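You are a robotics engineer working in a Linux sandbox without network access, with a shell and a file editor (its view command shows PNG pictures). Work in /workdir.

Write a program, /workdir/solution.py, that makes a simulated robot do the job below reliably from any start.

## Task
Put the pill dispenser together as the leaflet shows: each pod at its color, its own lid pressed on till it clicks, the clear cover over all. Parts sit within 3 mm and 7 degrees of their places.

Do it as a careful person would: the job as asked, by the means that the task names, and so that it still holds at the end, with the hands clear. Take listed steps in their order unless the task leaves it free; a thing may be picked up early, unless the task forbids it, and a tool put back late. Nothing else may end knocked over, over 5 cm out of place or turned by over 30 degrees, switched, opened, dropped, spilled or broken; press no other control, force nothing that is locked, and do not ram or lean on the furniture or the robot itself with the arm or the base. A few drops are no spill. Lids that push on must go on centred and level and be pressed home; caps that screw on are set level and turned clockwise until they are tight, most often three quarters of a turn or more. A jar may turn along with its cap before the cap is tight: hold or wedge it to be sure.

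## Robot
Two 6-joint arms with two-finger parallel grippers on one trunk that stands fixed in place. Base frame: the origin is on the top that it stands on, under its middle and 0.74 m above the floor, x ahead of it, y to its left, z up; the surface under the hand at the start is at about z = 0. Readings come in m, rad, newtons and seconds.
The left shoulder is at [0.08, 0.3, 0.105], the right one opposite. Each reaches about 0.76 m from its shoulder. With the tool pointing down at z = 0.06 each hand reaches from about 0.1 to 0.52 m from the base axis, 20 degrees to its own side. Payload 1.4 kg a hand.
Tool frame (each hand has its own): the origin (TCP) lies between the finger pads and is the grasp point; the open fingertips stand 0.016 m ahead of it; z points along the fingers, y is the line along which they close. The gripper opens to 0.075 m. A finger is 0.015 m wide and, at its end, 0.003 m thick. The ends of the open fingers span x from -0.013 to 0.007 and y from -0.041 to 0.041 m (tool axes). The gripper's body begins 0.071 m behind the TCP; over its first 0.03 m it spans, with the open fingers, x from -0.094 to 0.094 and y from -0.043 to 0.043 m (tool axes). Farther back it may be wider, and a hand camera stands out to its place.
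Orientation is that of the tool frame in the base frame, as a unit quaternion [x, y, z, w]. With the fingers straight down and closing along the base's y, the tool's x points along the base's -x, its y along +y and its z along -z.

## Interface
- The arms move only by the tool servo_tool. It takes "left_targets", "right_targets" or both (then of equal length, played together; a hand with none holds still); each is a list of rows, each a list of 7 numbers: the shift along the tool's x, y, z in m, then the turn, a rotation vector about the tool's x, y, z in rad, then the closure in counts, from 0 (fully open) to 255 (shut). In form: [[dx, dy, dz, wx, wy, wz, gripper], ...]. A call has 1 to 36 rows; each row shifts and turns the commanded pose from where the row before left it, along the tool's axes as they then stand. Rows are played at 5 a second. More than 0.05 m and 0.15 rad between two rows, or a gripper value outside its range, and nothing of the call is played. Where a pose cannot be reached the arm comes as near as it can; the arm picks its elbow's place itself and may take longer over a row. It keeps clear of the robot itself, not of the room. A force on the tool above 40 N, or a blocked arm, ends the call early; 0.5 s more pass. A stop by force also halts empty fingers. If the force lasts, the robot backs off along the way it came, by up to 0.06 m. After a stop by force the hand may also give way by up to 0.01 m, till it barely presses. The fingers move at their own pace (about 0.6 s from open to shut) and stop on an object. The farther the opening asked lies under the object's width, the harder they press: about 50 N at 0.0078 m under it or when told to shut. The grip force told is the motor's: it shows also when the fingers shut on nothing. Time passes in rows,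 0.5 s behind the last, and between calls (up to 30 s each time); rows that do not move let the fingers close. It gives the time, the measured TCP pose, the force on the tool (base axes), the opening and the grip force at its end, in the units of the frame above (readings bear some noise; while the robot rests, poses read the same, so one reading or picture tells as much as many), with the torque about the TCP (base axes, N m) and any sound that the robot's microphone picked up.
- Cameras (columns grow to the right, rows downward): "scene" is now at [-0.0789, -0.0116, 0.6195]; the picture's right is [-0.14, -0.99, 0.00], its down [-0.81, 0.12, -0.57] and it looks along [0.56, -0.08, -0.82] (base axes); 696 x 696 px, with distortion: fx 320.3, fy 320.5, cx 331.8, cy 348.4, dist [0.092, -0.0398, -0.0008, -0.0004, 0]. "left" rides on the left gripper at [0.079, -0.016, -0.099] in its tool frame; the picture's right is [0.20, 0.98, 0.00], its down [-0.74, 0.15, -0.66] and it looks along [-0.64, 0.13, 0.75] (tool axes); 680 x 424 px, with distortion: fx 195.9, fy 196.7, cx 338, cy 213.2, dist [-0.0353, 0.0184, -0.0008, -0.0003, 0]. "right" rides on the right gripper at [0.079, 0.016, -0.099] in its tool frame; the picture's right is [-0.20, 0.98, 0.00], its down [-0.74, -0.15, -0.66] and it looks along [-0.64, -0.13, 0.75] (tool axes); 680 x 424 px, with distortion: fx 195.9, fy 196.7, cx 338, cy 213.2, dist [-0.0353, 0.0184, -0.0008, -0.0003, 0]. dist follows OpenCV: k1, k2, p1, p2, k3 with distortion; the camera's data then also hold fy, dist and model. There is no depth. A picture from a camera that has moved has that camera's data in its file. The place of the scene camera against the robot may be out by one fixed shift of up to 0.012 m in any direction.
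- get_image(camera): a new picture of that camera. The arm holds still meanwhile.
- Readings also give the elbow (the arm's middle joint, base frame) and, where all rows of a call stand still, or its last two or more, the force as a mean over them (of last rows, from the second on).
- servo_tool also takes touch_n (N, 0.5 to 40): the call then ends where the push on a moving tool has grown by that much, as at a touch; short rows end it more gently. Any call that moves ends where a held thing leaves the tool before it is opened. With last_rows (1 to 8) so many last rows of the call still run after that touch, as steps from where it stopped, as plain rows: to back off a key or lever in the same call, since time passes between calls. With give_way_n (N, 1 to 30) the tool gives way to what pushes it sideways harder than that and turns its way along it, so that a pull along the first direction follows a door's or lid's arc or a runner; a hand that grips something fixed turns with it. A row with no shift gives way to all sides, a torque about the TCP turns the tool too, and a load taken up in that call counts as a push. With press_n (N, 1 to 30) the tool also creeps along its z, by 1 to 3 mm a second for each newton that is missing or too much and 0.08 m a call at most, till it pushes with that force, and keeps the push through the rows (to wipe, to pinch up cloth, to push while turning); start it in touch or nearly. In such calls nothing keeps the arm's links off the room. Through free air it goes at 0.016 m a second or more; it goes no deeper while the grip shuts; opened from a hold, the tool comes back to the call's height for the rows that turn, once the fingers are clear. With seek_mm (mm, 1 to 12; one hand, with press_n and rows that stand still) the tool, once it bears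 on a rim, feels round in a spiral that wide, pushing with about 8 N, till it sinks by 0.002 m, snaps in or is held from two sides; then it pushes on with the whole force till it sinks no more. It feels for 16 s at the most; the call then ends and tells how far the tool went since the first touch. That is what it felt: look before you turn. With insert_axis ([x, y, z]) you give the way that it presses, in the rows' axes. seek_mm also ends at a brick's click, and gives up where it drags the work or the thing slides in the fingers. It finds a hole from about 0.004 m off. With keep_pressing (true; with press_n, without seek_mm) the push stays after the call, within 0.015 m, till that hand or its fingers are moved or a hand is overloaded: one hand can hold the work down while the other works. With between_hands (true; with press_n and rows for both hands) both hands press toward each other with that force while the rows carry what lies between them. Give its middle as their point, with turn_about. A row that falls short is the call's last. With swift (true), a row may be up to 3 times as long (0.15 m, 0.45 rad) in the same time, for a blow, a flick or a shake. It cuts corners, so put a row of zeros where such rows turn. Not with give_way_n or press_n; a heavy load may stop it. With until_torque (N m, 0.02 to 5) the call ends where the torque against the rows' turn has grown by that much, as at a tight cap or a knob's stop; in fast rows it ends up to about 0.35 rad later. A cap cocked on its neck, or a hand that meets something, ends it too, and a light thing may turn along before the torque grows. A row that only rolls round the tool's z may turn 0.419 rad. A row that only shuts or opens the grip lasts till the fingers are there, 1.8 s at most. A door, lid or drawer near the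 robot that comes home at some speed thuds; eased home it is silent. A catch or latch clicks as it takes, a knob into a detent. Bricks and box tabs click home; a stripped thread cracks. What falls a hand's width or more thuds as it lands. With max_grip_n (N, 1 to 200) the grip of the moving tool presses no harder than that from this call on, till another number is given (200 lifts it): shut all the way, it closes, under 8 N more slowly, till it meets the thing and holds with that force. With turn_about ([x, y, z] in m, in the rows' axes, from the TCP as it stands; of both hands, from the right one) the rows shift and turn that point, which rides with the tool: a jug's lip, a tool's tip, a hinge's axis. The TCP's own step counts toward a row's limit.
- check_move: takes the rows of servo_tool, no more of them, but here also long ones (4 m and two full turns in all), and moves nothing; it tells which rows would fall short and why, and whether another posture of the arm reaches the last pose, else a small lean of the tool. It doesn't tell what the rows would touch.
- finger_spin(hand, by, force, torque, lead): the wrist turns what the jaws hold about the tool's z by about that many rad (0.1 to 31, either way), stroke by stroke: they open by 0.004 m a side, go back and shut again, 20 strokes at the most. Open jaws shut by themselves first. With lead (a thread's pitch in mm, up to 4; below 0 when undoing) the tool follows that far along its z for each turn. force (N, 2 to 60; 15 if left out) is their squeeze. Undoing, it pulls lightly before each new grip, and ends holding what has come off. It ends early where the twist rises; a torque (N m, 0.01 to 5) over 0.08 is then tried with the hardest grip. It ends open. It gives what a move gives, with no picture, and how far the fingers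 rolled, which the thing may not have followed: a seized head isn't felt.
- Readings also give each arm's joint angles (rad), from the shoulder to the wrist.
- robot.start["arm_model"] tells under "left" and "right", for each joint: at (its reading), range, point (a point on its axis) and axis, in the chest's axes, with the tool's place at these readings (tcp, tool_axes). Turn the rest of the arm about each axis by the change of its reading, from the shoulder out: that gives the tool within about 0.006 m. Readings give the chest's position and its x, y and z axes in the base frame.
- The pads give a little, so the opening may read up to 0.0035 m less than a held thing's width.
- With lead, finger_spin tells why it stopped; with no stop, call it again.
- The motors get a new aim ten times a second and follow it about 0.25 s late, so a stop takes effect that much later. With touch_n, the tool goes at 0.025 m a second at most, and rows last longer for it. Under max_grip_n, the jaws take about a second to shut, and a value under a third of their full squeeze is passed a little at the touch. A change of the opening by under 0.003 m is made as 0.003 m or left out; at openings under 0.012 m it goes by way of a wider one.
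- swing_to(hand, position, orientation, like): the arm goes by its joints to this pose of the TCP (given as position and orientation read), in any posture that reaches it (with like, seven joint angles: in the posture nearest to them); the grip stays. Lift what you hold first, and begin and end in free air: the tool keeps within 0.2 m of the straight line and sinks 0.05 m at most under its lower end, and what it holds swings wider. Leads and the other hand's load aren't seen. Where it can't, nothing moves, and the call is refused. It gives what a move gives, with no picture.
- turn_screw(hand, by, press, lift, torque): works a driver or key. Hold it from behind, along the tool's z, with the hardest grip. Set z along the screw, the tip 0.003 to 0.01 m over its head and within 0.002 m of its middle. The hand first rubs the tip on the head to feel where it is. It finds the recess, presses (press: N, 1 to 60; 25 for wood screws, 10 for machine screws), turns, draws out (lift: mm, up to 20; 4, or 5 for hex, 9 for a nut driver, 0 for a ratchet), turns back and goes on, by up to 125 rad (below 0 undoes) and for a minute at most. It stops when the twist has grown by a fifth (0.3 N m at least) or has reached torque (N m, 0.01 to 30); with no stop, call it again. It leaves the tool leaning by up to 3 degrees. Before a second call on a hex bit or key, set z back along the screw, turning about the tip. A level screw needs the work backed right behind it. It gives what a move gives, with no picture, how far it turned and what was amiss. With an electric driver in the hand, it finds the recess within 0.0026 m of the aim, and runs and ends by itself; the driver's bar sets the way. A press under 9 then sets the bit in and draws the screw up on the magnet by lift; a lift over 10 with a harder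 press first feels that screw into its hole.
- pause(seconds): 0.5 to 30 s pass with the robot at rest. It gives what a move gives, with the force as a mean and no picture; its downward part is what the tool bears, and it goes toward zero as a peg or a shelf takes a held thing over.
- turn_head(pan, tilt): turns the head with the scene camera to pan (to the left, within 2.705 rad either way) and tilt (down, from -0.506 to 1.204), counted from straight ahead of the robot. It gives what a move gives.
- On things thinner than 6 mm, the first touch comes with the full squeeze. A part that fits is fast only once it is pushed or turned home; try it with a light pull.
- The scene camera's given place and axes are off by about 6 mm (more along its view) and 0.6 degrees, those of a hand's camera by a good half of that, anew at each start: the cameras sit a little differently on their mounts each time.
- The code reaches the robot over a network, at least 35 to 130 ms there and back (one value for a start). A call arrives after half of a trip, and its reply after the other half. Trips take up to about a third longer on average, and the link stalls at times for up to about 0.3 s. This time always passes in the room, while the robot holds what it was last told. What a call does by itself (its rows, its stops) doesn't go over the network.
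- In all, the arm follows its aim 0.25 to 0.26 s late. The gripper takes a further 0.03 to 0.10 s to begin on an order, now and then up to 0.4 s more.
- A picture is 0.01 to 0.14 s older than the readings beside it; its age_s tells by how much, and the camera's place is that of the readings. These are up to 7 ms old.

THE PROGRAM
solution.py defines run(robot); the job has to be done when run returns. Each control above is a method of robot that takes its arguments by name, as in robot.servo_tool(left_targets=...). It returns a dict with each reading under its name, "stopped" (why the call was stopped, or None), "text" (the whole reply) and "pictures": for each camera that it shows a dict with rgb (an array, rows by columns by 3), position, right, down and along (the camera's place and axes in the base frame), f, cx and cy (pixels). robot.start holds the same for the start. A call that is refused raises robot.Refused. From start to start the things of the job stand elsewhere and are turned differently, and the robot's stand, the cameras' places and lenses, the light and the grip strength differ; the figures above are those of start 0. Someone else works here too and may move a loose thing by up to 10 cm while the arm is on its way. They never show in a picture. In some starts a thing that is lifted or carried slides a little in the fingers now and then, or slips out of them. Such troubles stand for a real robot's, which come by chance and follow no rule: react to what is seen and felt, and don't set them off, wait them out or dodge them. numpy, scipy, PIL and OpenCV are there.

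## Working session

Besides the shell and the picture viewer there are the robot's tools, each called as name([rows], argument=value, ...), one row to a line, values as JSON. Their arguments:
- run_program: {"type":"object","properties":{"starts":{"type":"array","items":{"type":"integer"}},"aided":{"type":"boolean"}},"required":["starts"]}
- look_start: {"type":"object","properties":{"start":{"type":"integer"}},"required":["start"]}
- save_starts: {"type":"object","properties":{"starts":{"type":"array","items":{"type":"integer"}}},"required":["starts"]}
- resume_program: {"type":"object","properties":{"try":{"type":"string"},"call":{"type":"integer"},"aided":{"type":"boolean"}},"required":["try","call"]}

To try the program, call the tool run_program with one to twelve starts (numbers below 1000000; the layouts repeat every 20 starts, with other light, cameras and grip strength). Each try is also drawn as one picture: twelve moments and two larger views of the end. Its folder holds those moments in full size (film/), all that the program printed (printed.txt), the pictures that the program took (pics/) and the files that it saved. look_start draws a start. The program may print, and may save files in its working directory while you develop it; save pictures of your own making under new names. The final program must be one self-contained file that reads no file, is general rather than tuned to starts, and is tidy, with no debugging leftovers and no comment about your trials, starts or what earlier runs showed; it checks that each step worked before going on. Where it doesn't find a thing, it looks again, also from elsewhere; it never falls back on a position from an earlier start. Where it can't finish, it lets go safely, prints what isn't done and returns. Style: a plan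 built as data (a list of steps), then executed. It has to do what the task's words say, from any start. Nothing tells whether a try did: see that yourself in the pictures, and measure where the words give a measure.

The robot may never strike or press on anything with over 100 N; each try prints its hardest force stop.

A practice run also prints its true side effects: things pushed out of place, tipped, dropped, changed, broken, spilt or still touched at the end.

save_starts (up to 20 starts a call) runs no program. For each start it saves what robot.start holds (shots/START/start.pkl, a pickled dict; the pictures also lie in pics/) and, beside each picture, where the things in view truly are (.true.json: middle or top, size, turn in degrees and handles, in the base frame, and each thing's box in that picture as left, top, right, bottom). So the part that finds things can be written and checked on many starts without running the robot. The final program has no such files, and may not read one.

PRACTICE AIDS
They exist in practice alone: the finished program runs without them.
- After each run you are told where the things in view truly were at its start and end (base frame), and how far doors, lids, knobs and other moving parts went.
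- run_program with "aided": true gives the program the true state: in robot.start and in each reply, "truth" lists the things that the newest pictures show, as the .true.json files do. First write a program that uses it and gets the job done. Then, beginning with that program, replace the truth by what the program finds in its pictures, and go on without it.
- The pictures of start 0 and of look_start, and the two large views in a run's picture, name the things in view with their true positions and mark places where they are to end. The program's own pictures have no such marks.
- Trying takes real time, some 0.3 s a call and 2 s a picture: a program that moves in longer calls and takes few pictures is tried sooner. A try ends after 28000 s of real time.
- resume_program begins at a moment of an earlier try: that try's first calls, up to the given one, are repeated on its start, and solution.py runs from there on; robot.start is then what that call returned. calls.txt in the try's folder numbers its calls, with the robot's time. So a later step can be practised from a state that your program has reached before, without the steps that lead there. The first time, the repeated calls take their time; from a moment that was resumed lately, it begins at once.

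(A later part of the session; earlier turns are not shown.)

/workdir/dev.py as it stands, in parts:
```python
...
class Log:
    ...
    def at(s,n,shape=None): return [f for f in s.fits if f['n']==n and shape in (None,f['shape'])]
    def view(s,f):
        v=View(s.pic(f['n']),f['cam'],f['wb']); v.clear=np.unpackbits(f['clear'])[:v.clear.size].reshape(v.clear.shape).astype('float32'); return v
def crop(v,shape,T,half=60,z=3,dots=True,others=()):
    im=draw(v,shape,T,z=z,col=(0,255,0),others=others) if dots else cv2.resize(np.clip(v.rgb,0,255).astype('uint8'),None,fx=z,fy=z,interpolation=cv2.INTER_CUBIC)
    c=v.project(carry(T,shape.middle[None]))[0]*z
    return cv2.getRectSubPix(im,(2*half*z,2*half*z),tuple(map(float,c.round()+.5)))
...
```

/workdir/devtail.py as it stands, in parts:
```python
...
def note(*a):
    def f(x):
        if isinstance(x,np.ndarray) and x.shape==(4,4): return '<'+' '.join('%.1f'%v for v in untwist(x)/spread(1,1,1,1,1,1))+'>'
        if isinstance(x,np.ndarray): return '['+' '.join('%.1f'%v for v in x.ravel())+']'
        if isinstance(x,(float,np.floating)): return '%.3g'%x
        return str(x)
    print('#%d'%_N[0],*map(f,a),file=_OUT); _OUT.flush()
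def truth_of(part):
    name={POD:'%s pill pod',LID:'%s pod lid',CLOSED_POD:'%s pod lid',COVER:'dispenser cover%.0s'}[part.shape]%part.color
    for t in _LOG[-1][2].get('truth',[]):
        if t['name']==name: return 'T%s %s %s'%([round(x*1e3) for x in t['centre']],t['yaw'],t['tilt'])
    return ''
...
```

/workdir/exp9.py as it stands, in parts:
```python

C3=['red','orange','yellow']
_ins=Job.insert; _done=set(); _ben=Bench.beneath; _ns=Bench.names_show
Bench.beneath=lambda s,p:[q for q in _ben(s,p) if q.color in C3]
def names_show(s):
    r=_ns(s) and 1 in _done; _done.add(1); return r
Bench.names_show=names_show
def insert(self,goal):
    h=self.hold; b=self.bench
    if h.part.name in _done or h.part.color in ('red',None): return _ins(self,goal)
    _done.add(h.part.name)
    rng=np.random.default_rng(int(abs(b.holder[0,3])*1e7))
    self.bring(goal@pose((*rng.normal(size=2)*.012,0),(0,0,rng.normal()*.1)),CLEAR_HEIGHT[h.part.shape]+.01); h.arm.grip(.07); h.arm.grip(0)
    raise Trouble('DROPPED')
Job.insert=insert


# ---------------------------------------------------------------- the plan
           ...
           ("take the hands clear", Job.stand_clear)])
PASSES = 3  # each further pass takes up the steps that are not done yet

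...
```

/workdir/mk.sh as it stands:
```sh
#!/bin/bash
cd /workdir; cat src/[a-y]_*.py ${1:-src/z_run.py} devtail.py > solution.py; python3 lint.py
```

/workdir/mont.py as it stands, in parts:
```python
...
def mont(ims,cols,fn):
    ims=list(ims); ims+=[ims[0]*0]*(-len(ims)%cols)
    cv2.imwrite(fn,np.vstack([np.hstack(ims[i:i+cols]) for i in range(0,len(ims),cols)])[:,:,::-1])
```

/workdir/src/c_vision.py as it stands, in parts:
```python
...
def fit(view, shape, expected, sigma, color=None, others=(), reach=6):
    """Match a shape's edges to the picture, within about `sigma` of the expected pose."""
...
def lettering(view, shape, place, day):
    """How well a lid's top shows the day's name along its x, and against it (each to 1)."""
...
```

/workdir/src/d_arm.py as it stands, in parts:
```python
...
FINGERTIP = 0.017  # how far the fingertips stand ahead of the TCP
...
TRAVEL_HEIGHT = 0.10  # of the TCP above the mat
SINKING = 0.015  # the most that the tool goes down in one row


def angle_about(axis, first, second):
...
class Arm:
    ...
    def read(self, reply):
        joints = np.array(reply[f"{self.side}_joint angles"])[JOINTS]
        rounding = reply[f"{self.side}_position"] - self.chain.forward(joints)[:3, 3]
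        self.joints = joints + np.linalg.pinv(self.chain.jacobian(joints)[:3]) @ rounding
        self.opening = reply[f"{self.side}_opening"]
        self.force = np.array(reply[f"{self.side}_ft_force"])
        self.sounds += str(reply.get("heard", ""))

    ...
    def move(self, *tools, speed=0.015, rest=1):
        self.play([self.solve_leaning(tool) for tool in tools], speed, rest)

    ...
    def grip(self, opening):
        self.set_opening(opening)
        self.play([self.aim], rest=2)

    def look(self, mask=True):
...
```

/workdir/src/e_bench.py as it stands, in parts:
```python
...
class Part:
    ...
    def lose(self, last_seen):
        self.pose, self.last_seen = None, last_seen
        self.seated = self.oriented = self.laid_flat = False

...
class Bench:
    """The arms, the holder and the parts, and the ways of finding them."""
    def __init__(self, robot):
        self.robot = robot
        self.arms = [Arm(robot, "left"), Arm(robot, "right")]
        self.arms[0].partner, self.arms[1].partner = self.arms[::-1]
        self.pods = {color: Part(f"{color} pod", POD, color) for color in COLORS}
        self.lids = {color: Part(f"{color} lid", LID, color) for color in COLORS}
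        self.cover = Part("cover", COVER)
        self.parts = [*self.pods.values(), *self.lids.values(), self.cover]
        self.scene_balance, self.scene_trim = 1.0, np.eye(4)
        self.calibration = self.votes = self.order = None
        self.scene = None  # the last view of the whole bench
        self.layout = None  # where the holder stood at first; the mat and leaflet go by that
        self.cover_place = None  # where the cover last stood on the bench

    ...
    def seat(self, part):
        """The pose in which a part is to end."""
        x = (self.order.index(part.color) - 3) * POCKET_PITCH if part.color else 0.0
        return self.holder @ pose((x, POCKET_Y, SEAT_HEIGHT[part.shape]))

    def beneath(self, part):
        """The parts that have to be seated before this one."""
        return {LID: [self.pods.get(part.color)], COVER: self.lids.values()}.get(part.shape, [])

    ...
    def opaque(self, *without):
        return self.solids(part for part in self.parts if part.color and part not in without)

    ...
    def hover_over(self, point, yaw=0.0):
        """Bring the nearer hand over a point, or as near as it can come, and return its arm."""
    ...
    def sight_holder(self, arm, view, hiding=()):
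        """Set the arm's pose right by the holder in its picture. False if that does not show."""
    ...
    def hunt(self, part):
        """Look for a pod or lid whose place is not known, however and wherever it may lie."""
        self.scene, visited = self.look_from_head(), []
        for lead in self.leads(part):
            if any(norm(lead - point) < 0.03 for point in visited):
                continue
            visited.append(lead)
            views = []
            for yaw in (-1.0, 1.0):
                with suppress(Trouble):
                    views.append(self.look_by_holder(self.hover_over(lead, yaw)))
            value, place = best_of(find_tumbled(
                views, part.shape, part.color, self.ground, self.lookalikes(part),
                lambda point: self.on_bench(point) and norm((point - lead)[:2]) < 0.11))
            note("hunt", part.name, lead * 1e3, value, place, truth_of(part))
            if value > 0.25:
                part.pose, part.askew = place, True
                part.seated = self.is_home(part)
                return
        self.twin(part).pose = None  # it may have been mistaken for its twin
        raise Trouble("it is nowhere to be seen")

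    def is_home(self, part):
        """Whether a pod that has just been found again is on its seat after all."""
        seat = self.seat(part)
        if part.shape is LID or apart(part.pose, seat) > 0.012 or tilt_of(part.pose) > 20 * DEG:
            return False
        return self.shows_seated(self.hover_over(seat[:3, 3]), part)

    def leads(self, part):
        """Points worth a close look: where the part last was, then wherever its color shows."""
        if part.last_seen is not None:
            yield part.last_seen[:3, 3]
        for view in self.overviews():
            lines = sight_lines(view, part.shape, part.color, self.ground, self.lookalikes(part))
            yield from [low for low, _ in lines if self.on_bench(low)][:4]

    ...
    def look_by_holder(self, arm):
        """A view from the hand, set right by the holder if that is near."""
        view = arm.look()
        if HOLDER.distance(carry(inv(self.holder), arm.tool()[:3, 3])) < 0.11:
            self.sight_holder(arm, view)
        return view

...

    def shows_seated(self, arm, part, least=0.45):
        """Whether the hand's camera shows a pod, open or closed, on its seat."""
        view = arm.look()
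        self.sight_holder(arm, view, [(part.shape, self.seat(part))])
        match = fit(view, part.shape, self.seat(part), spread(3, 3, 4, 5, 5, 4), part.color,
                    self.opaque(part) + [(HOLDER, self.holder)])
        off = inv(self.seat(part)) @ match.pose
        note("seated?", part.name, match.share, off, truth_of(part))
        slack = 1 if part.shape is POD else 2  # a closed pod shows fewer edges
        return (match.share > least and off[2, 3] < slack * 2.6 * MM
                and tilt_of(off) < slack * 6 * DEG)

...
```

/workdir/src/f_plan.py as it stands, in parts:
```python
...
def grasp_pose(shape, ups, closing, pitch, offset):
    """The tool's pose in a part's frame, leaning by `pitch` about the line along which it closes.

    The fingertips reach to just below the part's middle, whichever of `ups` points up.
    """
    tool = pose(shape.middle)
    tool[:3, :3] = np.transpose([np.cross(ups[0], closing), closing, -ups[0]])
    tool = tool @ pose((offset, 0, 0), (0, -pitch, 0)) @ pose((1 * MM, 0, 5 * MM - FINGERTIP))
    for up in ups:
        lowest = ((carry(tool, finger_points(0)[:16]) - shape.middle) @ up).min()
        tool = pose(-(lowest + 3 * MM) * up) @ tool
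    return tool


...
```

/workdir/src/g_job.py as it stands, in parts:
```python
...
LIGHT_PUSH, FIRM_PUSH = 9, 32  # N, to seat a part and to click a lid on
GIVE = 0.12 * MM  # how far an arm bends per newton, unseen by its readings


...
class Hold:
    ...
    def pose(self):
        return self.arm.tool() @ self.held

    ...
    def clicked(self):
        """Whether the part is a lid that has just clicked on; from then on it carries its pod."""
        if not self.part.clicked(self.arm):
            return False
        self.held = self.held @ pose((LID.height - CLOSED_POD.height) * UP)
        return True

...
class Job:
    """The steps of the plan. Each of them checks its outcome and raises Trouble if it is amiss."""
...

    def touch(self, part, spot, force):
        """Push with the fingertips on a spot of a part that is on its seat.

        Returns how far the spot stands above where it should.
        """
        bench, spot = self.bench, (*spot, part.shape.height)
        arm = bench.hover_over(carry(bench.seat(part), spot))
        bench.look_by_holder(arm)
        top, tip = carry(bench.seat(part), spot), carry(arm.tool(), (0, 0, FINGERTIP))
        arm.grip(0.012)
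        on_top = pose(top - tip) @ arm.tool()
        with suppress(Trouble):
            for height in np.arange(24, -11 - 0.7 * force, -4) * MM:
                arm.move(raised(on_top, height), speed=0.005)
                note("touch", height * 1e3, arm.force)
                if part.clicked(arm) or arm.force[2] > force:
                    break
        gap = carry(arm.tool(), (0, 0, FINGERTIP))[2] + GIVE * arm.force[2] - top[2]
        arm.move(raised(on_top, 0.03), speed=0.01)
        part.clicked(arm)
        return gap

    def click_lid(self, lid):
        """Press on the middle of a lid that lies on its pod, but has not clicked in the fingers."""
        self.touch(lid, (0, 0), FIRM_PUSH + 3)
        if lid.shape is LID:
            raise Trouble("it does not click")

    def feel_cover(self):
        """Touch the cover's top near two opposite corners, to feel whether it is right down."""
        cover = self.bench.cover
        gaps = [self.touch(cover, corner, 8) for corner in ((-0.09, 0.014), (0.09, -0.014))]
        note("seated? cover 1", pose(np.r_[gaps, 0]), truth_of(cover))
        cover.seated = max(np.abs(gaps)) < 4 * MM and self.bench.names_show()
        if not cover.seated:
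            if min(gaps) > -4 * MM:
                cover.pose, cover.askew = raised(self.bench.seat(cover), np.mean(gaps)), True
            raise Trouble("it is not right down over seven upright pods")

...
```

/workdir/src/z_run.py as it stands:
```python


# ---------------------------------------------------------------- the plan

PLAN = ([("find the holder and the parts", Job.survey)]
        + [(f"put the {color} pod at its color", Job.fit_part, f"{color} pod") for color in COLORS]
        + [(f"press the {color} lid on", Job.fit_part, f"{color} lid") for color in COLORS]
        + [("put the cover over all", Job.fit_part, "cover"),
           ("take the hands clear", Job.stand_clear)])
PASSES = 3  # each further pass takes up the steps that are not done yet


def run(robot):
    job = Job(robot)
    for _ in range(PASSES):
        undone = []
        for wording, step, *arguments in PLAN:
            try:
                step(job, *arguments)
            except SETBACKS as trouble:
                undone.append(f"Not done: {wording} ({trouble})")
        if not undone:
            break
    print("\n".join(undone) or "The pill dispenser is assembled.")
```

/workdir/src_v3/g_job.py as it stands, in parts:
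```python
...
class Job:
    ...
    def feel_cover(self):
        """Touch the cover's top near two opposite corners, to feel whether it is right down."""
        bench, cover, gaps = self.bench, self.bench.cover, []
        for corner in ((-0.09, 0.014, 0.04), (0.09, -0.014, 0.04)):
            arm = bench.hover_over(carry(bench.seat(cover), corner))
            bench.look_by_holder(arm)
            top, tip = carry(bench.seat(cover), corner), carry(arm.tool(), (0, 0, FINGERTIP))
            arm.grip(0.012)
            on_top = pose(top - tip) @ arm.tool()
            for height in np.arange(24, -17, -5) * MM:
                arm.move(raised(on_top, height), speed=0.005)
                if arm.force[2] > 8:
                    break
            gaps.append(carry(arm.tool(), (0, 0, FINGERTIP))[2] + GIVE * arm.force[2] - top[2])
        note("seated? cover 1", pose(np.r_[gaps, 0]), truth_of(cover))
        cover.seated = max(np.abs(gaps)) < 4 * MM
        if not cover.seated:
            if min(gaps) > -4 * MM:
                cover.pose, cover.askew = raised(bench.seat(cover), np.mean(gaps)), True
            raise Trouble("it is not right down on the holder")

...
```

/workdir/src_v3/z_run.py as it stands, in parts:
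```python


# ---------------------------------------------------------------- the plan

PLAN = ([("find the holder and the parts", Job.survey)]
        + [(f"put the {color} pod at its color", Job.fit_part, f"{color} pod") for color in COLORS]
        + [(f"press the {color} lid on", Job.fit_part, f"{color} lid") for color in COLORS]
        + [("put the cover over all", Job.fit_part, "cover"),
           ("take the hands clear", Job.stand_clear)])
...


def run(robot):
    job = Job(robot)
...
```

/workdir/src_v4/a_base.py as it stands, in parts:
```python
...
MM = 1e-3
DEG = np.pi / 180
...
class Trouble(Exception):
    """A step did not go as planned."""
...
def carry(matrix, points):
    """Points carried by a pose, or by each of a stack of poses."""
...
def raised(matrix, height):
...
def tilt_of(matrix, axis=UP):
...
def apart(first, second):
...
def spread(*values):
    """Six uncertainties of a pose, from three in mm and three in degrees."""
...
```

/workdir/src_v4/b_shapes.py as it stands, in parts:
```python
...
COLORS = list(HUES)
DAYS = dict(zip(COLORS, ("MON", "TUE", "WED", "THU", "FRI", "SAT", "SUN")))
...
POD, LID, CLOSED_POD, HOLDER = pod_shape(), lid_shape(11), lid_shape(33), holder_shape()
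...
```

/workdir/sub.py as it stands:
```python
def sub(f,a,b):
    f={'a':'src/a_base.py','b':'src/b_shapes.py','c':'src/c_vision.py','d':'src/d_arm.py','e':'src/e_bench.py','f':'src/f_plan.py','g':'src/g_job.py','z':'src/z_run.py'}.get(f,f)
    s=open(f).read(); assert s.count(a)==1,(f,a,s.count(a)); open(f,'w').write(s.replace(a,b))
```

run_program(starts=[52,53,54,56], aided=true)

```text
start 52: the program ran to its end; ended at 1098 s after 681 calls; force stops 0; side effects: none; picture: runs/023_start52/film.png
truly, at the start (base frame, m): red pill pod middle [0.317, 0.242, 0.018], turned 177.0 degrees; orange pill pod middle [0.176, 0.076, 0.018], turned 165.0 degrees; yellow pill pod middle [0.407, 0.282, 0.018], turned -11.0 degrees; green pill pod middle [0.26, 0.288, 0.017], turned -4.0 degrees; teal pill pod middle [0.423, 0.132, 0.018], turned -108.0 degrees; blue pill pod middle [0.218, 0.176, 0.018], turned -86.0 degrees; purple pill pod middle [0.346, 0.11, 0.018], turned -176.0 degrees; dispenser cover middle [0.426, -0.048, 0.024], turned -82.0 degrees; red pod lid middle [0.275, -0.354, 0.009], turned 161.0 degrees; orange pod lid middle [0.455, -0.23, 0.009], turned -77.0 degrees; yellow pod lid middle [0.366, -0.243, 0.009], turned -88.0 degrees; green pod lid middle [0.476, -0.315, 0.009], turned 4.0 degrees; teal pod lid middle [0.286, -0.283, 0.009], turned 75.0 degrees; blue pod lid middle [0.402, -0.309, 0.009], turned 119.0 degrees; purple pod lid middle [0.339, -0.377, 0.009], turned -87.0 degrees; pill pod board middle [0.341, -0.059, 0.001], turned -82.0 degrees
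truly, at the end (base frame, m): red pill pod middle [0.293, 0.039, 0.03], turned 98.0 degrees; orange pill pod middle [0.297, 0.005, 0.03], turned 98.0 degrees; yellow pill pod middle [0.303, -0.03, 0.03], turned -83.0 degrees; green pill pod middle [0.26, 0.288, 0.017], turned -3.0 degrees; teal pill pod middle [0.423, 0.132, 0.018], turned -108.0 degrees; blue pill pod middle [0.218, 0.176, 0.018], turned -86.0 degrees; purple pill pod middle [0.347, 0.11, 0.018], turned -176.0 degrees; dispenser cover middle [0.307, -0.065, 0.036], turned -82.0 degrees; red pod lid middle [0.293, 0.039, 0.043], turned -82.0 degrees; orange pod lid middle [0.297, 0.005, 0.043], turned -82.0 degrees; yellow pod lid middle [0.303, -0.03, 0.043], turned -83.0 degrees; green pod lid middle [0.476, -0.315, 0.009], turned 4.0 degrees; teal pod lid middle [0.286, -0.283, 0.009], turned 75.0 degrees; blue pod lid middle [0.402, -0.309, 0.009], turned 119.0 degrees; purple pod lid middle [0.339, -0.377, 0.009], turned -87.0 degrees; coral towel middle [0.372, -0.595, 0.019], its own corners [[0.316, -0.489, 0.004], [0.293, -0.6, 0.004], [0.289, -0.721, 0.005], [0.35, -0.503, 0.04]], 29% lying open
orange pod: DROPPED
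yellow pod: DROPPED
orange lid: DROPPED
orange lid: a finger came down on something
orange lid: a finger came down on something
orange lid: a finger came down on something
yellow lid: DROPPED
cover: it is not right down over seven upright pods
The pill dispenser is assembled.

start 53: the program ran to its end; ended at 793 s after 564 calls; force stops 0; side effects: none; picture: runs/023_start53/film.png
truly, at the start (base frame, m): red pill pod middle [0.316, 0.251, 0.018], turned -8.0 degrees; orange pill pod middle [0.215, 0.175, 0.018], turned -84.0 degrees; yellow pill pod middle [0.362, 0.309, 0.018], turned -154.0 degrees; green pill pod middle [0.235, 0.311, 0.018], turned -81.0 degrees; teal pill pod middle [0.392, 0.209, 0.018], turned -73.0 degrees; blue pill pod middle [0.031, 0.103, 0.012], turned -150.0 degrees; purple pill pod middle [0.304, 0.192, 0.018], turned -77.0 degrees; dispenser cover middle [0.432, 0.008, 0.024], turned 119.0 degrees; red pod lid middle [0.306, -0.242, 0.01], turned -49.0 degrees; orange pod lid middle [0.462, -0.154, 0.01], turned -74.0 degrees; yellow pod lid middle [0.355, -0.186, 0.01], turned -171.0 degrees; green pod lid middle [0.465, -0.232, 0.01], turned -1.0 degrees; teal pod lid middle [0.238, -0.149, 0.01], turned -152.0 degrees; blue pod lid middle [0.386, -0.235, 0.01], turned -76.0 degrees; purple pod lid middle [0.344, -0.334, 0.01], turned -164.0 degrees; coral towel middle [0.399, -0.523, 0.02], its own corners [[0.338, -0.42, 0.004], [0.32, -0.533, 0.005], [0.323, -0.654, 0.006], [0.373, -0.432, 0.041]], 29% lying open
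truly, at the end (base frame, m): red pill pod middle [0.285, 0.107, 0.03], turned -79.0 degrees; orange pill pod middle [0.291, 0.073, 0.03], turned -79.0 degrees; yellow pill pod middle [0.298, 0.039, 0.03], turned -80.0 degrees; green pill pod middle [0.235, 0.311, 0.018], turned -81.0 degrees; teal pill pod middle [0.392, 0.209, 0.018], turned -73.0 degrees; blue pill pod middle [0.031, 0.103, 0.012], turned -150.0 degrees; purple pill pod middle [0.304, 0.192, 0.018], turned -77.0 degrees; dispenser cover middle [0.305, 0.005, 0.036], turned 100.0 degrees; red pod lid middle [0.285, 0.107, 0.044], turned -79.0 degrees; orange pod lid middle [0.291, 0.073, 0.044], turned -79.0 degrees; yellow pod lid middle [0.298, 0.039, 0.044], turned -80.0 degrees; green pod lid middle [0.465, -0.232, 0.01], turned -1.0 degrees; teal pod lid middle [0.238, -0.149, 0.01], turned -152.0 degrees; blue pod lid middle [0.386, -0.235, 0.01], turned -76.0 degrees; purple pod lid middle [0.344, -0.334, 0.01], turned -164.0 degrees; coral towel middle [0.399, -0.523, 0.02], its own corners [[0.338, -0.42, 0.004], [0.32, -0.533, 0.005], [0.323, -0.654, 0.006], [0.373, -0.432, 0.041]], 29% lying open
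orange pod: DROPPED
yellow pod: DROPPED
orange lid: DROPPED
yellow lid: DROPPED
cover: it is not right down over seven upright pods
The pill dispenser is assembled.

start 54: the program ran to its end; ended at 922 s after 590 calls; force stops 0; side effects: none; picture: runs/023_start54/film.png
truly, at the start (base frame, m): red pill pod middle [0.398, 0.195, 0.015], turned 36.0 degrees; orange pill pod middle [0.238, 0.118, 0.015], turned 147.0 degrees; yellow pill pod middle [0.456, 0.135, 0.015], turned -97.0 degrees; green pill pod middle [0.325, 0.229, 0.015], turned 59.0 degrees; teal pill pod middle [0.412, 0.068, 0.015], turned 163.0 degrees; blue pill pod middle [0.206, 0.197, 0.013], turned -134.0 degrees; purple pill pod middle [0.356, 0.085, 0.015], turned -98.0 degrees; dispenser cover middle [0.409, -0.111, 0.021], turned -100.0 degrees; red pod lid middle [0.192, -0.314, 0.007], turned -112.0 degrees; orange pod lid middle [0.383, -0.294, 0.007], turned -95.0 degrees; yellow pod lid middle [0.315, -0.278, 0.007], turned 48.0 degrees; green pod lid middle [0.332, -0.366, 0.007], turned -175.0 degrees; teal pod lid middle [0.171, -0.236, 0.007], turned -127.0 degrees; blue pod lid middle [0.256, -0.35, 0.007], turned -76.0 degrees; purple pod lid middle [0.228, -0.4, 0.007], turned -105.0 degrees; pill dispenser leaflet middle [0.591, -0.15, 0.128], turned -98.0 degrees
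truly, at the end (base frame, m): red pill pod middle [0.309, 0.011, 0.027], turned -99.0 degrees; orange pill pod middle [0.303, -0.022, 0.027], turned -100.0 degrees; yellow pill pod middle [0.297, -0.057, 0.027], turned -100.0 degrees; green pill pod middle [0.325, 0.229, 0.015], turned 59.0 degrees; teal pill pod middle [0.412, 0.068, 0.015], turned 163.0 degrees; blue pill pod middle [0.206, 0.197, 0.013], turned -134.0 degrees; purple pill pod middle [0.356, 0.086, 0.015], turned -98.0 degrees; dispenser cover middle [0.292, -0.09, 0.033], turned -100.0 degrees; red pod lid middle [0.309, 0.011, 0.041], turned -99.0 degrees; orange pod lid middle [0.303, -0.022, 0.041], turned -100.0 degrees; yellow pod lid middle [0.297, -0.057, 0.041], turned -99.0 degrees; green pod lid middle [0.332, -0.366, 0.007], turned -175.0 degrees; teal pod lid middle [0.171, -0.236, 0.007], turned -127.0 degrees; blue pod lid middle [0.256, -0.35, 0.007], turned -76.0 degrees; purple pod lid middle [0.228, -0.4, 0.007], turned -105.0 degrees; coral towel middle [0.194, -0.617, 0.017], its own corners [[0.173, -0.499, 0.001], [0.117, -0.599, 0.001], [0.077, -0.713, 0.002], [0.201, -0.523, 0.038]], 29% lying open
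orange pod: DROPPED
yellow pod: DROPPED
orange lid: DROPPED
yellow lid: DROPPED
cover: it is not right down over seven upright pods
The pill dispenser is assembled.

start 56: the program ran to its end; ended at 1126 s after 772 calls; force stops 0; side effects: none; picture: runs/023_start56/film.png
truly, at the start (base frame, m): red pill pod middle [0.293, 0.102, 0.014], turned 126.0 degrees; orange pill pod middle [0.227, 0.016, 0.014], turned -79.0 degrees; yellow pill pod middle [0.355, 0.163, 0.014], turned -18.0 degrees; green pill pod middle [0.227, 0.21, 0.012], turned -38.0 degrees; teal pill pod middle [0.415, 0.073, 0.014], turned -71.0 degrees; blue pill pod middle [0.192, 0.122, 0.014], turned 16.0 degrees; purple pill pod middle [0.328, 0.052, 0.014], turned -75.0 degrees; dispenser cover middle [0.43, -0.089, 0.02], turned -71.0 degrees; red pod lid middle [0.338, -0.392, 0.005], turned -80.0 degrees; orange pod lid middle [0.519, -0.265, 0.005], turned -39.0 degrees; yellow pod lid middle [0.396, -0.328, 0.005], turned 91.0 degrees; green pod lid middle [0.513, -0.351, 0.005], turned -75.0 degrees; teal pod lid middle [0.261, -0.266, 0.005], turned -76.0 degrees; blue pod lid middle [0.426, -0.371, 0.005], turned -74.0 degrees; purple pod lid middle [0.397, -0.445, 0.005], turned -82.0 degrees; pill pod holder middle [0.33, -0.137, 0.01], turned -77.0 degrees
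truly, at the end (base frame, m): red pill pod middle [0.31, -0.034, 0.026], turned 103.0 degrees; orange pill pod middle [0.147, -0.119, 0.008], turned -76.0 degrees; yellow pill pod middle [0.325, -0.102, 0.026], turned -77.0 degrees; green pill pod middle [0.227, 0.21, 0.012], turned -38.0 degrees; teal pill pod middle [0.415, 0.073, 0.014], turned -71.0 degrees; blue pill pod middle [0.192, 0.121, 0.014], turned 16.0 degrees; purple pill pod middle [0.328, 0.052, 0.014], turned -75.0 degrees; dispenser cover middle [0.429, -0.097, 0.02], turned -69.0 degrees; red pod lid middle [0.31, -0.034, 0.04], turned -77.0 degrees; orange pod lid middle [0.147, -0.119, 0.022], turned -76.0 degrees; yellow pod lid middle [0.325, -0.102, 0.04], turned -77.0 degrees; green pod lid middle [0.514, -0.351, 0.005], turned -75.0 degrees; teal pod lid middle [0.261, -0.266, 0.005], turned -76.0 degrees; blue pod lid middle [0.426, -0.371, 0.005], turned -74.0 degrees; purple pod lid middle [0.397, -0.445, 0.005], turned -82.0 degrees; pill pod holder middle [0.328, -0.137, 0.01], turned -77.0 degrees
orange pod: DROPPED
yellow pod: DROPPED
orange lid: DROPPED
orange lid: it is no longer where it was
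orange lid: it is no longer where it was
yellow lid: DROPPED
yellow lid: the fingers did not close on it squarely
yellow lid: the yellow pod is not on its seat
cover: it is not right down over seven upright pods
cover: the orange lid is not on its seat
orange lid: it is no longer where it was
orange lid: it is no longer where it was
cover: it is not right down over seven upright pods
cover: the orange lid is not on its seat
Not done: put the cover over all (a step that it builds on is not done)
```

```bash
cd /workdir && ./mk.sh; grep -h unread runs/023*/notes.txt | tr '\n' ' '; echo; grep "orange\|TROUB" runs/023_start56/notes.txt | sed -n '/orange lid DROPPED/,$p' | grep -v "unread\|yellow" | cut -c1-112 | head -40;  python3 tv.py 023_start56 "orange pill" 200 770 | head -30 | tr '\n' ' ' | sed 's/orange pill pod//g;s/  */ /g'
```

```text
#587 unread ['yellow'] #591 unread [] #676 unread ['yellow'] #680 unread [] #472 unread ['yellow'] #475 unread [] #560 unread ['yellow'] #563 unread [] #497 unread ['yellow'] #501 unread [] #585 unread ['yellow'] #589 unread [] #552 unread [] #734 unread ['orange'] #737 unread ['orange'] #740 unread ['orange'] #743 unread ['orange'] 
#231 TROUBLE orange lid DROPPED
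#243 hunt orange lid [323.5 -84.3 58.9] 0.601 <322.6 -85.4 37.1 12.0 -15.5 101.6> T[316, -86, 45] -76.0 0
#245 plan orange lid right 0.08 0.042 0.061 0.344 <178.0 -175.0 -1.9 0.0 -0.0 132.5>
#247 sight orange lid 0.0952 <322.2 -88.7 36.3 15.4 -13.0 101.2> ASKEW
#247 TROUBLE orange lid it is no longer where it was
#255 hunt orange lid [322.6 -85.4 37.1] 0.498 <323.0 -85.0 37.7 -18.5 -31.7 98.3> T[316, -86, 45] -76.0 0
#257 plan orange lid right 0 0.042 0.061 0.807 <164.6 -116.5 -1.9 -0.0 -0.0 131.3>
#259 sight orange lid 0.369 <324.1 -83.7 40.4 -20.9 -26.8 114.6> ASKEW
#261 plan orange lid right 0.08 0.042 0.061 0.116 <171.3 -145.7 -1.9 -0.0 -0.0 117.4>
#263 sight orange lid 0.0813 <315.5 -83.9 39.9 -20.5 -29.3 104.5> ASKEW
#263 TROUBLE orange lid it is no longer where it was
#271 hunt orange lid [324.1 -83.7 40.4] 0.556 <322.0 -85.2 38.1 13.4 -19.1 101.3> T[316, -86, 45] -76.0 0
#273 plan orange lid right 0 0.042 0.061 0.225 <164.6 -116.5 -1.9 0.0 -0.0 72.5>
#275 sight orange lid 0.463 <322.9 -83.4 39.2 14.3 -19.6 101.7> ASKEW
#277 sight orange lid 0.542 <323.0 -82.2 40.8 14.1 -18.8 100.7> ASKEW
#293 seated? orange pod 0.935 <-1.2 1.1 -2.4 0.2 1.4 -0.5> T[319, -68, 26] -77.0 0
#295 plan orange lid right 0 0.042 0.061 0 direct
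#297 sight orange lid 0.623 <162.5 -119.5 -3.5 0.0 0.0 74.4> 
#300 seated? orange pod 0.925 <-1.3 1.1 -2.3 0.2 1.7 -0.6> T[319, -68, 26] -77.0 0
#303 plan orange lid left 0.16 0.042 0.061 0.16 direct
#305 sight orange lid 0.749 <164.7 -120.9 -3.0 0.0 0.0 74.2> 
#307 sight orange lid 0.76 <164.6 -121.0 -3.1 0.0 0.0 74.2> 
#321 seated? orange lid 0.892 <0.2 -1.0 1.8 -0.4 -2.5 -0.7> T[319, -68, 40] -77.0 0
#552 TROUBLE cover it is not right down over seven upright pods
#577 seated? orange lid 0.763 <-0.9 0.8 6.0 4.3 1.4 -1.9> T[319, -68, 40] -78.0 0
#580 TROUBLE cover the orange lid is not on its seat
#588 hunt orange lid [324.8 -66.6 9.3] 0.575 <323.1 -67.7 14.3 -4.1 2.9 102.8> T[319, -68, 40] -78.0 0
#591 seated? orange lid 0.542 <-1.1 -0.3 6.5 2.9 -3.5 -4.1> T[319, -68, 40] -78.0 0
#593 plan orange lid right 0 0.042 0.061 0 <225.3 20.7 -1.9 -0.0 0.0 102.9>
#595 sight orange lid 0.104 <323.1 -62.7 14.3 -4.5 4.2 100.6> ASKEW
#595 TROUBLE orange lid it is no longer where it was
#603 hunt orange lid [323.1 -67.7 14.3] 0.645 <323.2 -67.8 13.6 -0.7 -3.5 -76.5> T[319, -68, 40] -78.0 0
#606 seated? orange lid 0.58 <-1.0 1.7 6.4 5.8 -4.3 -4.1> T[319, -68, 40] -78.0 0
#608 plan orange lid right 0.08 0.042 0.061 0.08 <225.3 20.7 -1.9 0.0 -0.0 -46.5>
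#610 sight orange lid 0.116 <322.4 -60.1 13.3 -1.6 -1.2 -78.4> ASKEW
#610 TROUBLE orange lid it is no longer where it was
#618 hunt orange lid [323.2 -67.8 13.6] 0.524 <323.2 -68.0 13.8 -5.3 2.0 102.9> T[319, -68, 40] -78.0 0
#621 seated? orange lid 0.548 <-0.6 1.9 4.4 5.1 -5.7 -4.2> T[319, -68, 40] -78.0 0
#743 TROUBLE cover it is not right down over seven upright pods
#768 seated? orange lid 0.1 <0.5 1.0 0.5 -1.4 1.0 0.6> T[147, -119, 22] -76.0 0
 200 ((319, -68, 26), -77.0, 0) 641 ((318, -69, 48), -77.0, 0) 642 ((150, -117, 36), -73.0, 1) 643 ((151, -117, 28), -73.0, 0) 644 ((151, -117, 25), -73.0, 0) 645 ((151, -118, 20), -73.0, 0) 646 ((151, -118, 17), -73.0, 1) 647 ((151, -118, 12), -73.0, 0) 648 ((151, -118, 9), -73.0, 1) 649 ((151, -118, 8), -73.0, 1) 650 ((148, -119, 11), -73.0, 1) 651 ((147, -119, 8), -76.0, 0) 
```

```bash
cd /workdir && sed -n '/^#621/,/^#700/p' runs/023_start56/notes.txt | grep "plan\|TROUB\|seated\|hunt\|sight" | cut -c1-120 | head -20; cat > c3.py <<'E'
exec(open('dev.py').read())
L=Log('023_start56'); ims=[]
for n in (577,591,621,629,632,636):
    fs=L.at(n,'CLOSED_POD')
    if not fs: continue
    f=max(fs,key=lambda f:f['share']); v=L.view(f); ims.append(crop(v,CLOSED_POD,f['pose'],half=45,others=[(globals()[a],b) for a,b in f['others']])); print(n,f['color'])
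mont(ims,3,'v/c3.png')
E
python3 c3.py; sed -n '/^def lettering/,/^def white/p;/^def find_tumbled/,$p' src/c_vision.py
```

```text
#621 seated? orange lid 0.548 <-0.6 1.9 4.4 5.1 -5.7 -4.2> T[319, -68, 40] -78.0 0
#629 hunt yellow lid [332.6 -100.8 9.4] 0.639 <332.8 -103.1 10.9 -9.9 1.0 106.0> T[327, -102, 40] -77.0 0
#632 seated? yellow lid 0.705 <0.6 0.9 6.9 4.6 -0.0 -0.2> T[327, -102, 40] -77.0 0
#634 plan yellow lid right 0 0.042 0.061 0 <171.3 -145.7 -1.9 -0.0 0.0 106.3>
#636 sight yellow lid 0.641 <333.1 -99.2 11.2 1.7 -6.1 101.5> ASKEW
#638 sight yellow lid 0.714 <333.0 -99.0 11.1 2.7 -5.6 101.6> ASKEW
#654 plan yellow lid right 0 0.042 0.061 0 direct
#656 sight yellow lid 0.707 <163.8 -150.5 -2.8 0.0 0.0 108.5> 
#658 plan yellow lid right 0 0.042 0.061 0 direct
#660 sight yellow lid 0.694 <163.4 -150.2 -2.8 0.0 0.0 109.3> 
#662 sight yellow lid 0.748 <163.3 -149.7 -3.6 0.0 0.0 108.8> 
#677 seated? yellow lid 0.736 <-1.0 0.0 1.3 0.6 1.4 -0.8> T[326, -102, 40] -77.0 0
#680 seated? yellow lid 0.653 <-0.2 -0.2 1.9 0.7 -0.2 -0.7> T[326, -102, 40] -77.0 0
#682 plan cover right 0 0.056 0.075 0 direct
#684 sight cover 0.725 <437.7 -94.2 -2.5 0.0 0.0 -69.3> 
#686 sight cover 0.733 <437.5 -93.9 -2.6 0.0 0.0 -69.3> 
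577 orange
591 orange
621 orange
629 yellow
632 yellow
636 yellow
def lettering(view, shape, place, day):
    """How well a lid's top shows the day's name along its x, and against it (each to 1)."""
    def detail(image):
        return image - cv2.GaussianBlur(image, (0, 0), 5)

    spots = np.dstack(np.meshgrid(np.arange(-15, 15, 0.25) * MM, np.arange(12, -12, -0.25) * MM,
                                  [shape.height]))
    top = detail(np.log(sample(view.gray, view.project(carry(place, spots))) + 10))
    drawn = cv2.putText(np.zeros((100, 220), np.uint8), day, (15, 70), cv2.FONT_HERSHEY_SIMPLEX,
                        2, 255, 8)
    x, y, width, height = cv2.boundingRect(drawn)
    drawn, likeness = drawn[y:y + height, x:x + width].astype(np.float32), []
    for size in product((88, 91, 94), range(28, 44, 3)):
        name = np.pad(cv2.resize(drawn, size, interpolation=cv2.INTER_AREA), 5)
        name = detail(cv2.GaussianBlur(name, (0, 0), 2))
        likeness.append([abs(cv2.matchTemplate(top, way, cv2.TM_CCOEFF_NORMED)).max()
                         for way in (name, cv2.flip(name, -1))])
    return np.max(likeness, axis=0)


def white_balance(view, holder):
def find_tumbled(views, shape, color, ground, others, wanted):
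    """Rated poses of a pod or lid that may lie any way up and on other things, from two views."""
    outlines = [outline_score(view, shape, color, ground, others) for view in views]
    found, centred = [], pose(-shape.middle)

    def score(poses):
        return sum(outline(poses @ centred) for outline in outlines)

    lines = [line for view in views for line in sight_lines(view, shape, color, ground, others)]
    for line, lean in product(lines, (0.2, 3, 3)):
        if not wanted(line.mean(0)):
            continue
        places = np.linspace(*line, 1500) + RANDOM.normal(size=(1500, 3)) * 5 * MM
        poses = (pose(places, np.outer(RANDOM.random(1500) * np.pi, UP))
                 @ pose(turn=RANDOM.normal(size=(1500, 3)) * (lean, lean, 0)))
        guess, _ = search(score, poses, spread(4, 4, 4, 10, 10, 10))
        # The outline does not tell which of the like faces is the top.
        for turn in np.arange(0, 360, 180 if shape is LID else 90) * DEG:
            place = guess @ pose(turn=(0, turn, 0)) @ centred
            ratings = [rating(view, shape, fit(view, shape, place, spread(2, 2, 2, 3, 3, 3), color),
                              color, others) for view in views]
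            found.append((np.mean(ratings), place))
    return found


def track(view, shape, color, expected, others):
    """The rating and pose of a part that lies about as expected, at the same height."""
    up = abs(up_axis(expected))
    sigma = spread(*(7 - 6 * up), *(2 + 4 * up))
    score = outline_score(view, shape, color, -np.inf, others)
    shifts = pose(RANDOM.normal(size=(2000, 3)) * (8 * MM, 8 * MM, 0))
    guess = shifts[score(shifts @ expected).argmax()] @ expected
    match = fit(view, shape, guess, sigma, color)
    return rating(view, shape, match, color, others), match.pose
```

View /workdir/v/c3.png

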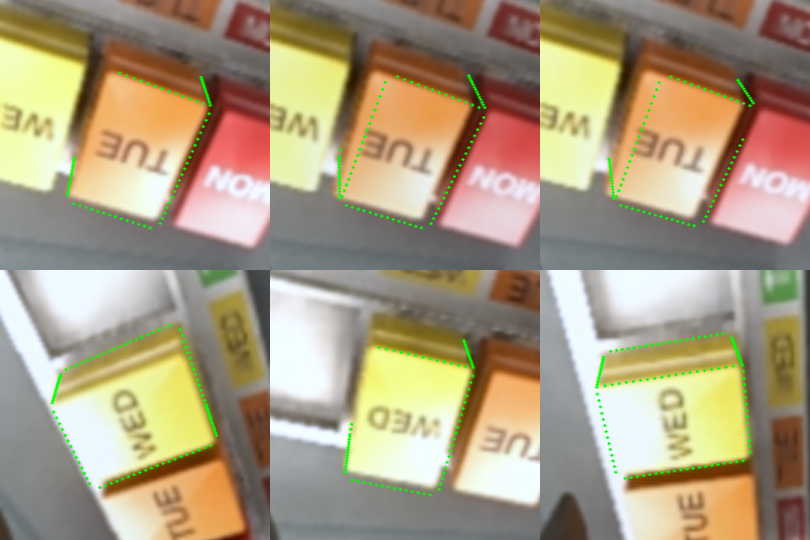

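```bash
cd /workdir && grep -h "seated? cover" runs/02[123]*/notes.txt | sed 's/.*<\(\S* \S*\).*/\1/' | tr '\n' '|'; sed -n '/^def finger_points/,/^$/p;/^HAND_POINTS/,/^$/p' src/b_shapes.py; python3 - <<'E'
from sub import sub
g=open('src/g_job.py').read()
a=g.index('    def touch('); b=g.index('    def click_lid(')
open('src/g_job.py','w').write(g[:a]+g[b:])
sub('g','self.touch(lid,','self.bench.touch(lid,')
sub('g','''        cover = self.bench.cover
        gaps = [self.touch(cover,''','''        bench, cover = self.bench, self.bench.cover
        gaps = [bench.touch(cover,''')
sub('g','self.bench.names_show()','bench.names_show(bench.beneath(cover))')
sub('g','raised(self.bench.seat(cover)','raised(bench.seat(cover)')
sub('g','GIVE = 0.12 * MM  # how far an arm bends per newton, unseen by its readings\n','')
sub('d','''in one row
''','''in one row
GIVE = 0.12 * MM  # how far an arm bends per newton, unseen by its readings
''')
e=open('src/e_bench.py').read()
a=e.index('    def is_home('); b=e.index('    def leads(')
e=e[:a]+e[b:]
e=e.replace('''                part.seated = self.is_home(part)
''','''                part.seated = (part.shape is not LID and apart(place, self.seat(part)) < 0.012
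                               and tilt_of(place) < 25 * DEG and self.is_seated(part))
''')
e=e[:e.index('    def shows_seated(')]+'''    def shows_seated(self, arm, part, least):
        """Whether a hand's camera shows at least this share of a pod's edges on its seat."""
        view = arm.look()
        self.sight_holder(arm, view, [(part.shape, self.seat(part))])
        match = fit(view, part.shape, self.seat(part), spread(3, 3, 4, 5, 5, 4), part.color,
                    self.opaque(part) + [(HOLDER, self.holder)])
        off = inv(self.seat(part)) @ match.pose
        note("seated?", part.name, match.share, off, truth_of(part))
        slack = 1 if part.shape is POD else 2  # a closed pod shows fewer edges
        return (match.share > least and off[2, 3] < slack * 2.6 * MM
                and tilt_of(off) < slack * 6 * DEG)

    def names_show(self, lids):
        """Whether the name on each of these lids shows on its seat, from one side or another."""
        unread = list(lids)
        for yaw, lid in product((0.0, 1.0, -1.0), lids):
            if lid in unread:
                view = self.look_by_holder(self.hover_over(self.seat(lid)[:3, 3], yaw))
                unread = [each for each in unread if 0.5 > lettering(
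                    view, each.shape, self.seat(each), DAYS[each.color]).max()]
                note("unread", [each.color for each in unread])
        return not unread

    def touch(self, part, spot=(0, 0), force=8):
        """Push with the fingertips on a spot of a part that is on its seat.

        Returns how far the spot stands above where it should.
        """
        spot = (*spot, part.shape.height)
        arm = self.hover_over(carry(self.seat(part), spot))
        self.look_by_holder(arm)
        top, tip = carry(self.seat(part), spot), carry(arm.tool(), (0, 0, FINGERTIP))
        arm.grip(0.012)
        on_top = pose(top - tip) @ arm.tool()
        with suppress(Trouble):
            for height in np.arange(24, -11 - 0.7 * force, -4) * MM:
                arm.move(raised(on_top, height), speed=0.005)
                note("touch", height * 1e3, arm.force)
                if part.clicked(arm) or arm.force[2] > force:
                    break
        gap = carry(arm.tool(), (0, 0, FINGERTIP))[2] + GIVE * arm.force[2] - top[2]
        note("gap", part.name, gap * 1e3, truth_of(part))
        arm.move(raised(on_top, 0.03), speed=0.01)
        part.clicked(arm)
        return gap

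    def is_seated(self, part):
        """Whether a look from above finds a pod on its seat; a closed one is also felt."""
        if part.shape is POD:
            return self.shows_seated(self.hover_over(self.seat(part)[:3, 3]), part, 0.5)
        return self.names_show([part]) and abs(self.touch(part)) < 3.5 * MM

    def check_seated(self, parts, arm=None):
        """Check that pods are on their seats; a clear sight from where `arm` stands will do."""
        for part in parts:
            part.seated = bool(arm and self.shows_seated(arm, part, 0.7) or self.is_seated(part))
            if not part.seated:
                part.lose(self.seat(part))
        for part in parts:
            if not part.seated:
                raise Trouble(f"the {part.name} is not on its seat")
'''
e=e.replace('self.shows_seated(arm, part, 0.7)','self.shows_seated(arm, part, 0.8)')
open('src/e_bench.py','w').write(e)
sub('f','''        tool = pose(-(lowest + 3 * MM) * up) @ tool
''','''        # Any deeper on a closed pod, the fingers would take its neighbour along.
        depth = -4 * MM if shape is CLOSED_POD and up[2] == 1 else 3 * MM
        tool = pose(-(lowest + depth) * up) @ tool
''')
sub('f',"reach to just below the part's middle","reach to about the part's middle")
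z=open('src/z_run.py').read().replace('in COLORS','in C3')
sub('z','PASSES = 3','PASSES = 5')
open('exp9.py','w').write('''
C3=['red','orange','yellow']
_done=set(); _ben=Bench.beneath; _ns=Bench.names_show; _is=Bench.is_seated; _pick=Job.pick
Bench.beneath=lambda s,p:[q for q in _ben(s,p) if q.color in C3]
def names_show(s,l):
    r=_ns(s,l)
    if len(l)>1: r=r and 1 in _done; _done.add(1)
    return r
Bench.names_show=names_show
def is_seated(s,p): return _is(s,p) and not(1 in _done and 2 not in _done and p.name=='orange lid')
Bench.is_seated=is_seated
def pick(s,p,*a):
    if p.shape is CLOSED_POD: _done.add(2)
    _pick(s,p,*a)
Job.pick=pick
'''+z)
E
./mk.sh exp9.py
```

```text
2.5 1.2|1.7 0.6|0.9 0.8|1.1 1.6|3.0 3.5|1.1 1.0|1.6 1.8|2.3 0.4|1.4 0.1|1.7 0.7|3.4 2.8|1.6 1.1|1.7 2.3|1.5 1.9|1.5 1.3|1.8 1.6|1.7 1.0|1.0 1.9|2.1 2.7|2.6 2.5|HAND_POINTS = np.array([*product((-94, -67, -40, -13, 15), (-55, -28, 0, 28, 55), (-71, -100)),
                        *product((66, 92), (-30, 0, 30), (-90,)),
                        *product((-35, 35), (-35, 35), (-150, -210))]) * MM

def finger_points(opening):
    """Points on the fingers, from their tips back, in the tool frame."""
    slices = ((17, -9, 3), (11, -13, 4), (5, -18, 5), (-10, -31, 8), (-30, -48, 16))
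    return np.array([(x, side * (opening / MM / 2 + y), z) for z, back, thickness in slices
                     for x in np.linspace(back, 7, 4) for y in (0, thickness)
                     for side in (-1, 1)]) * MM
```

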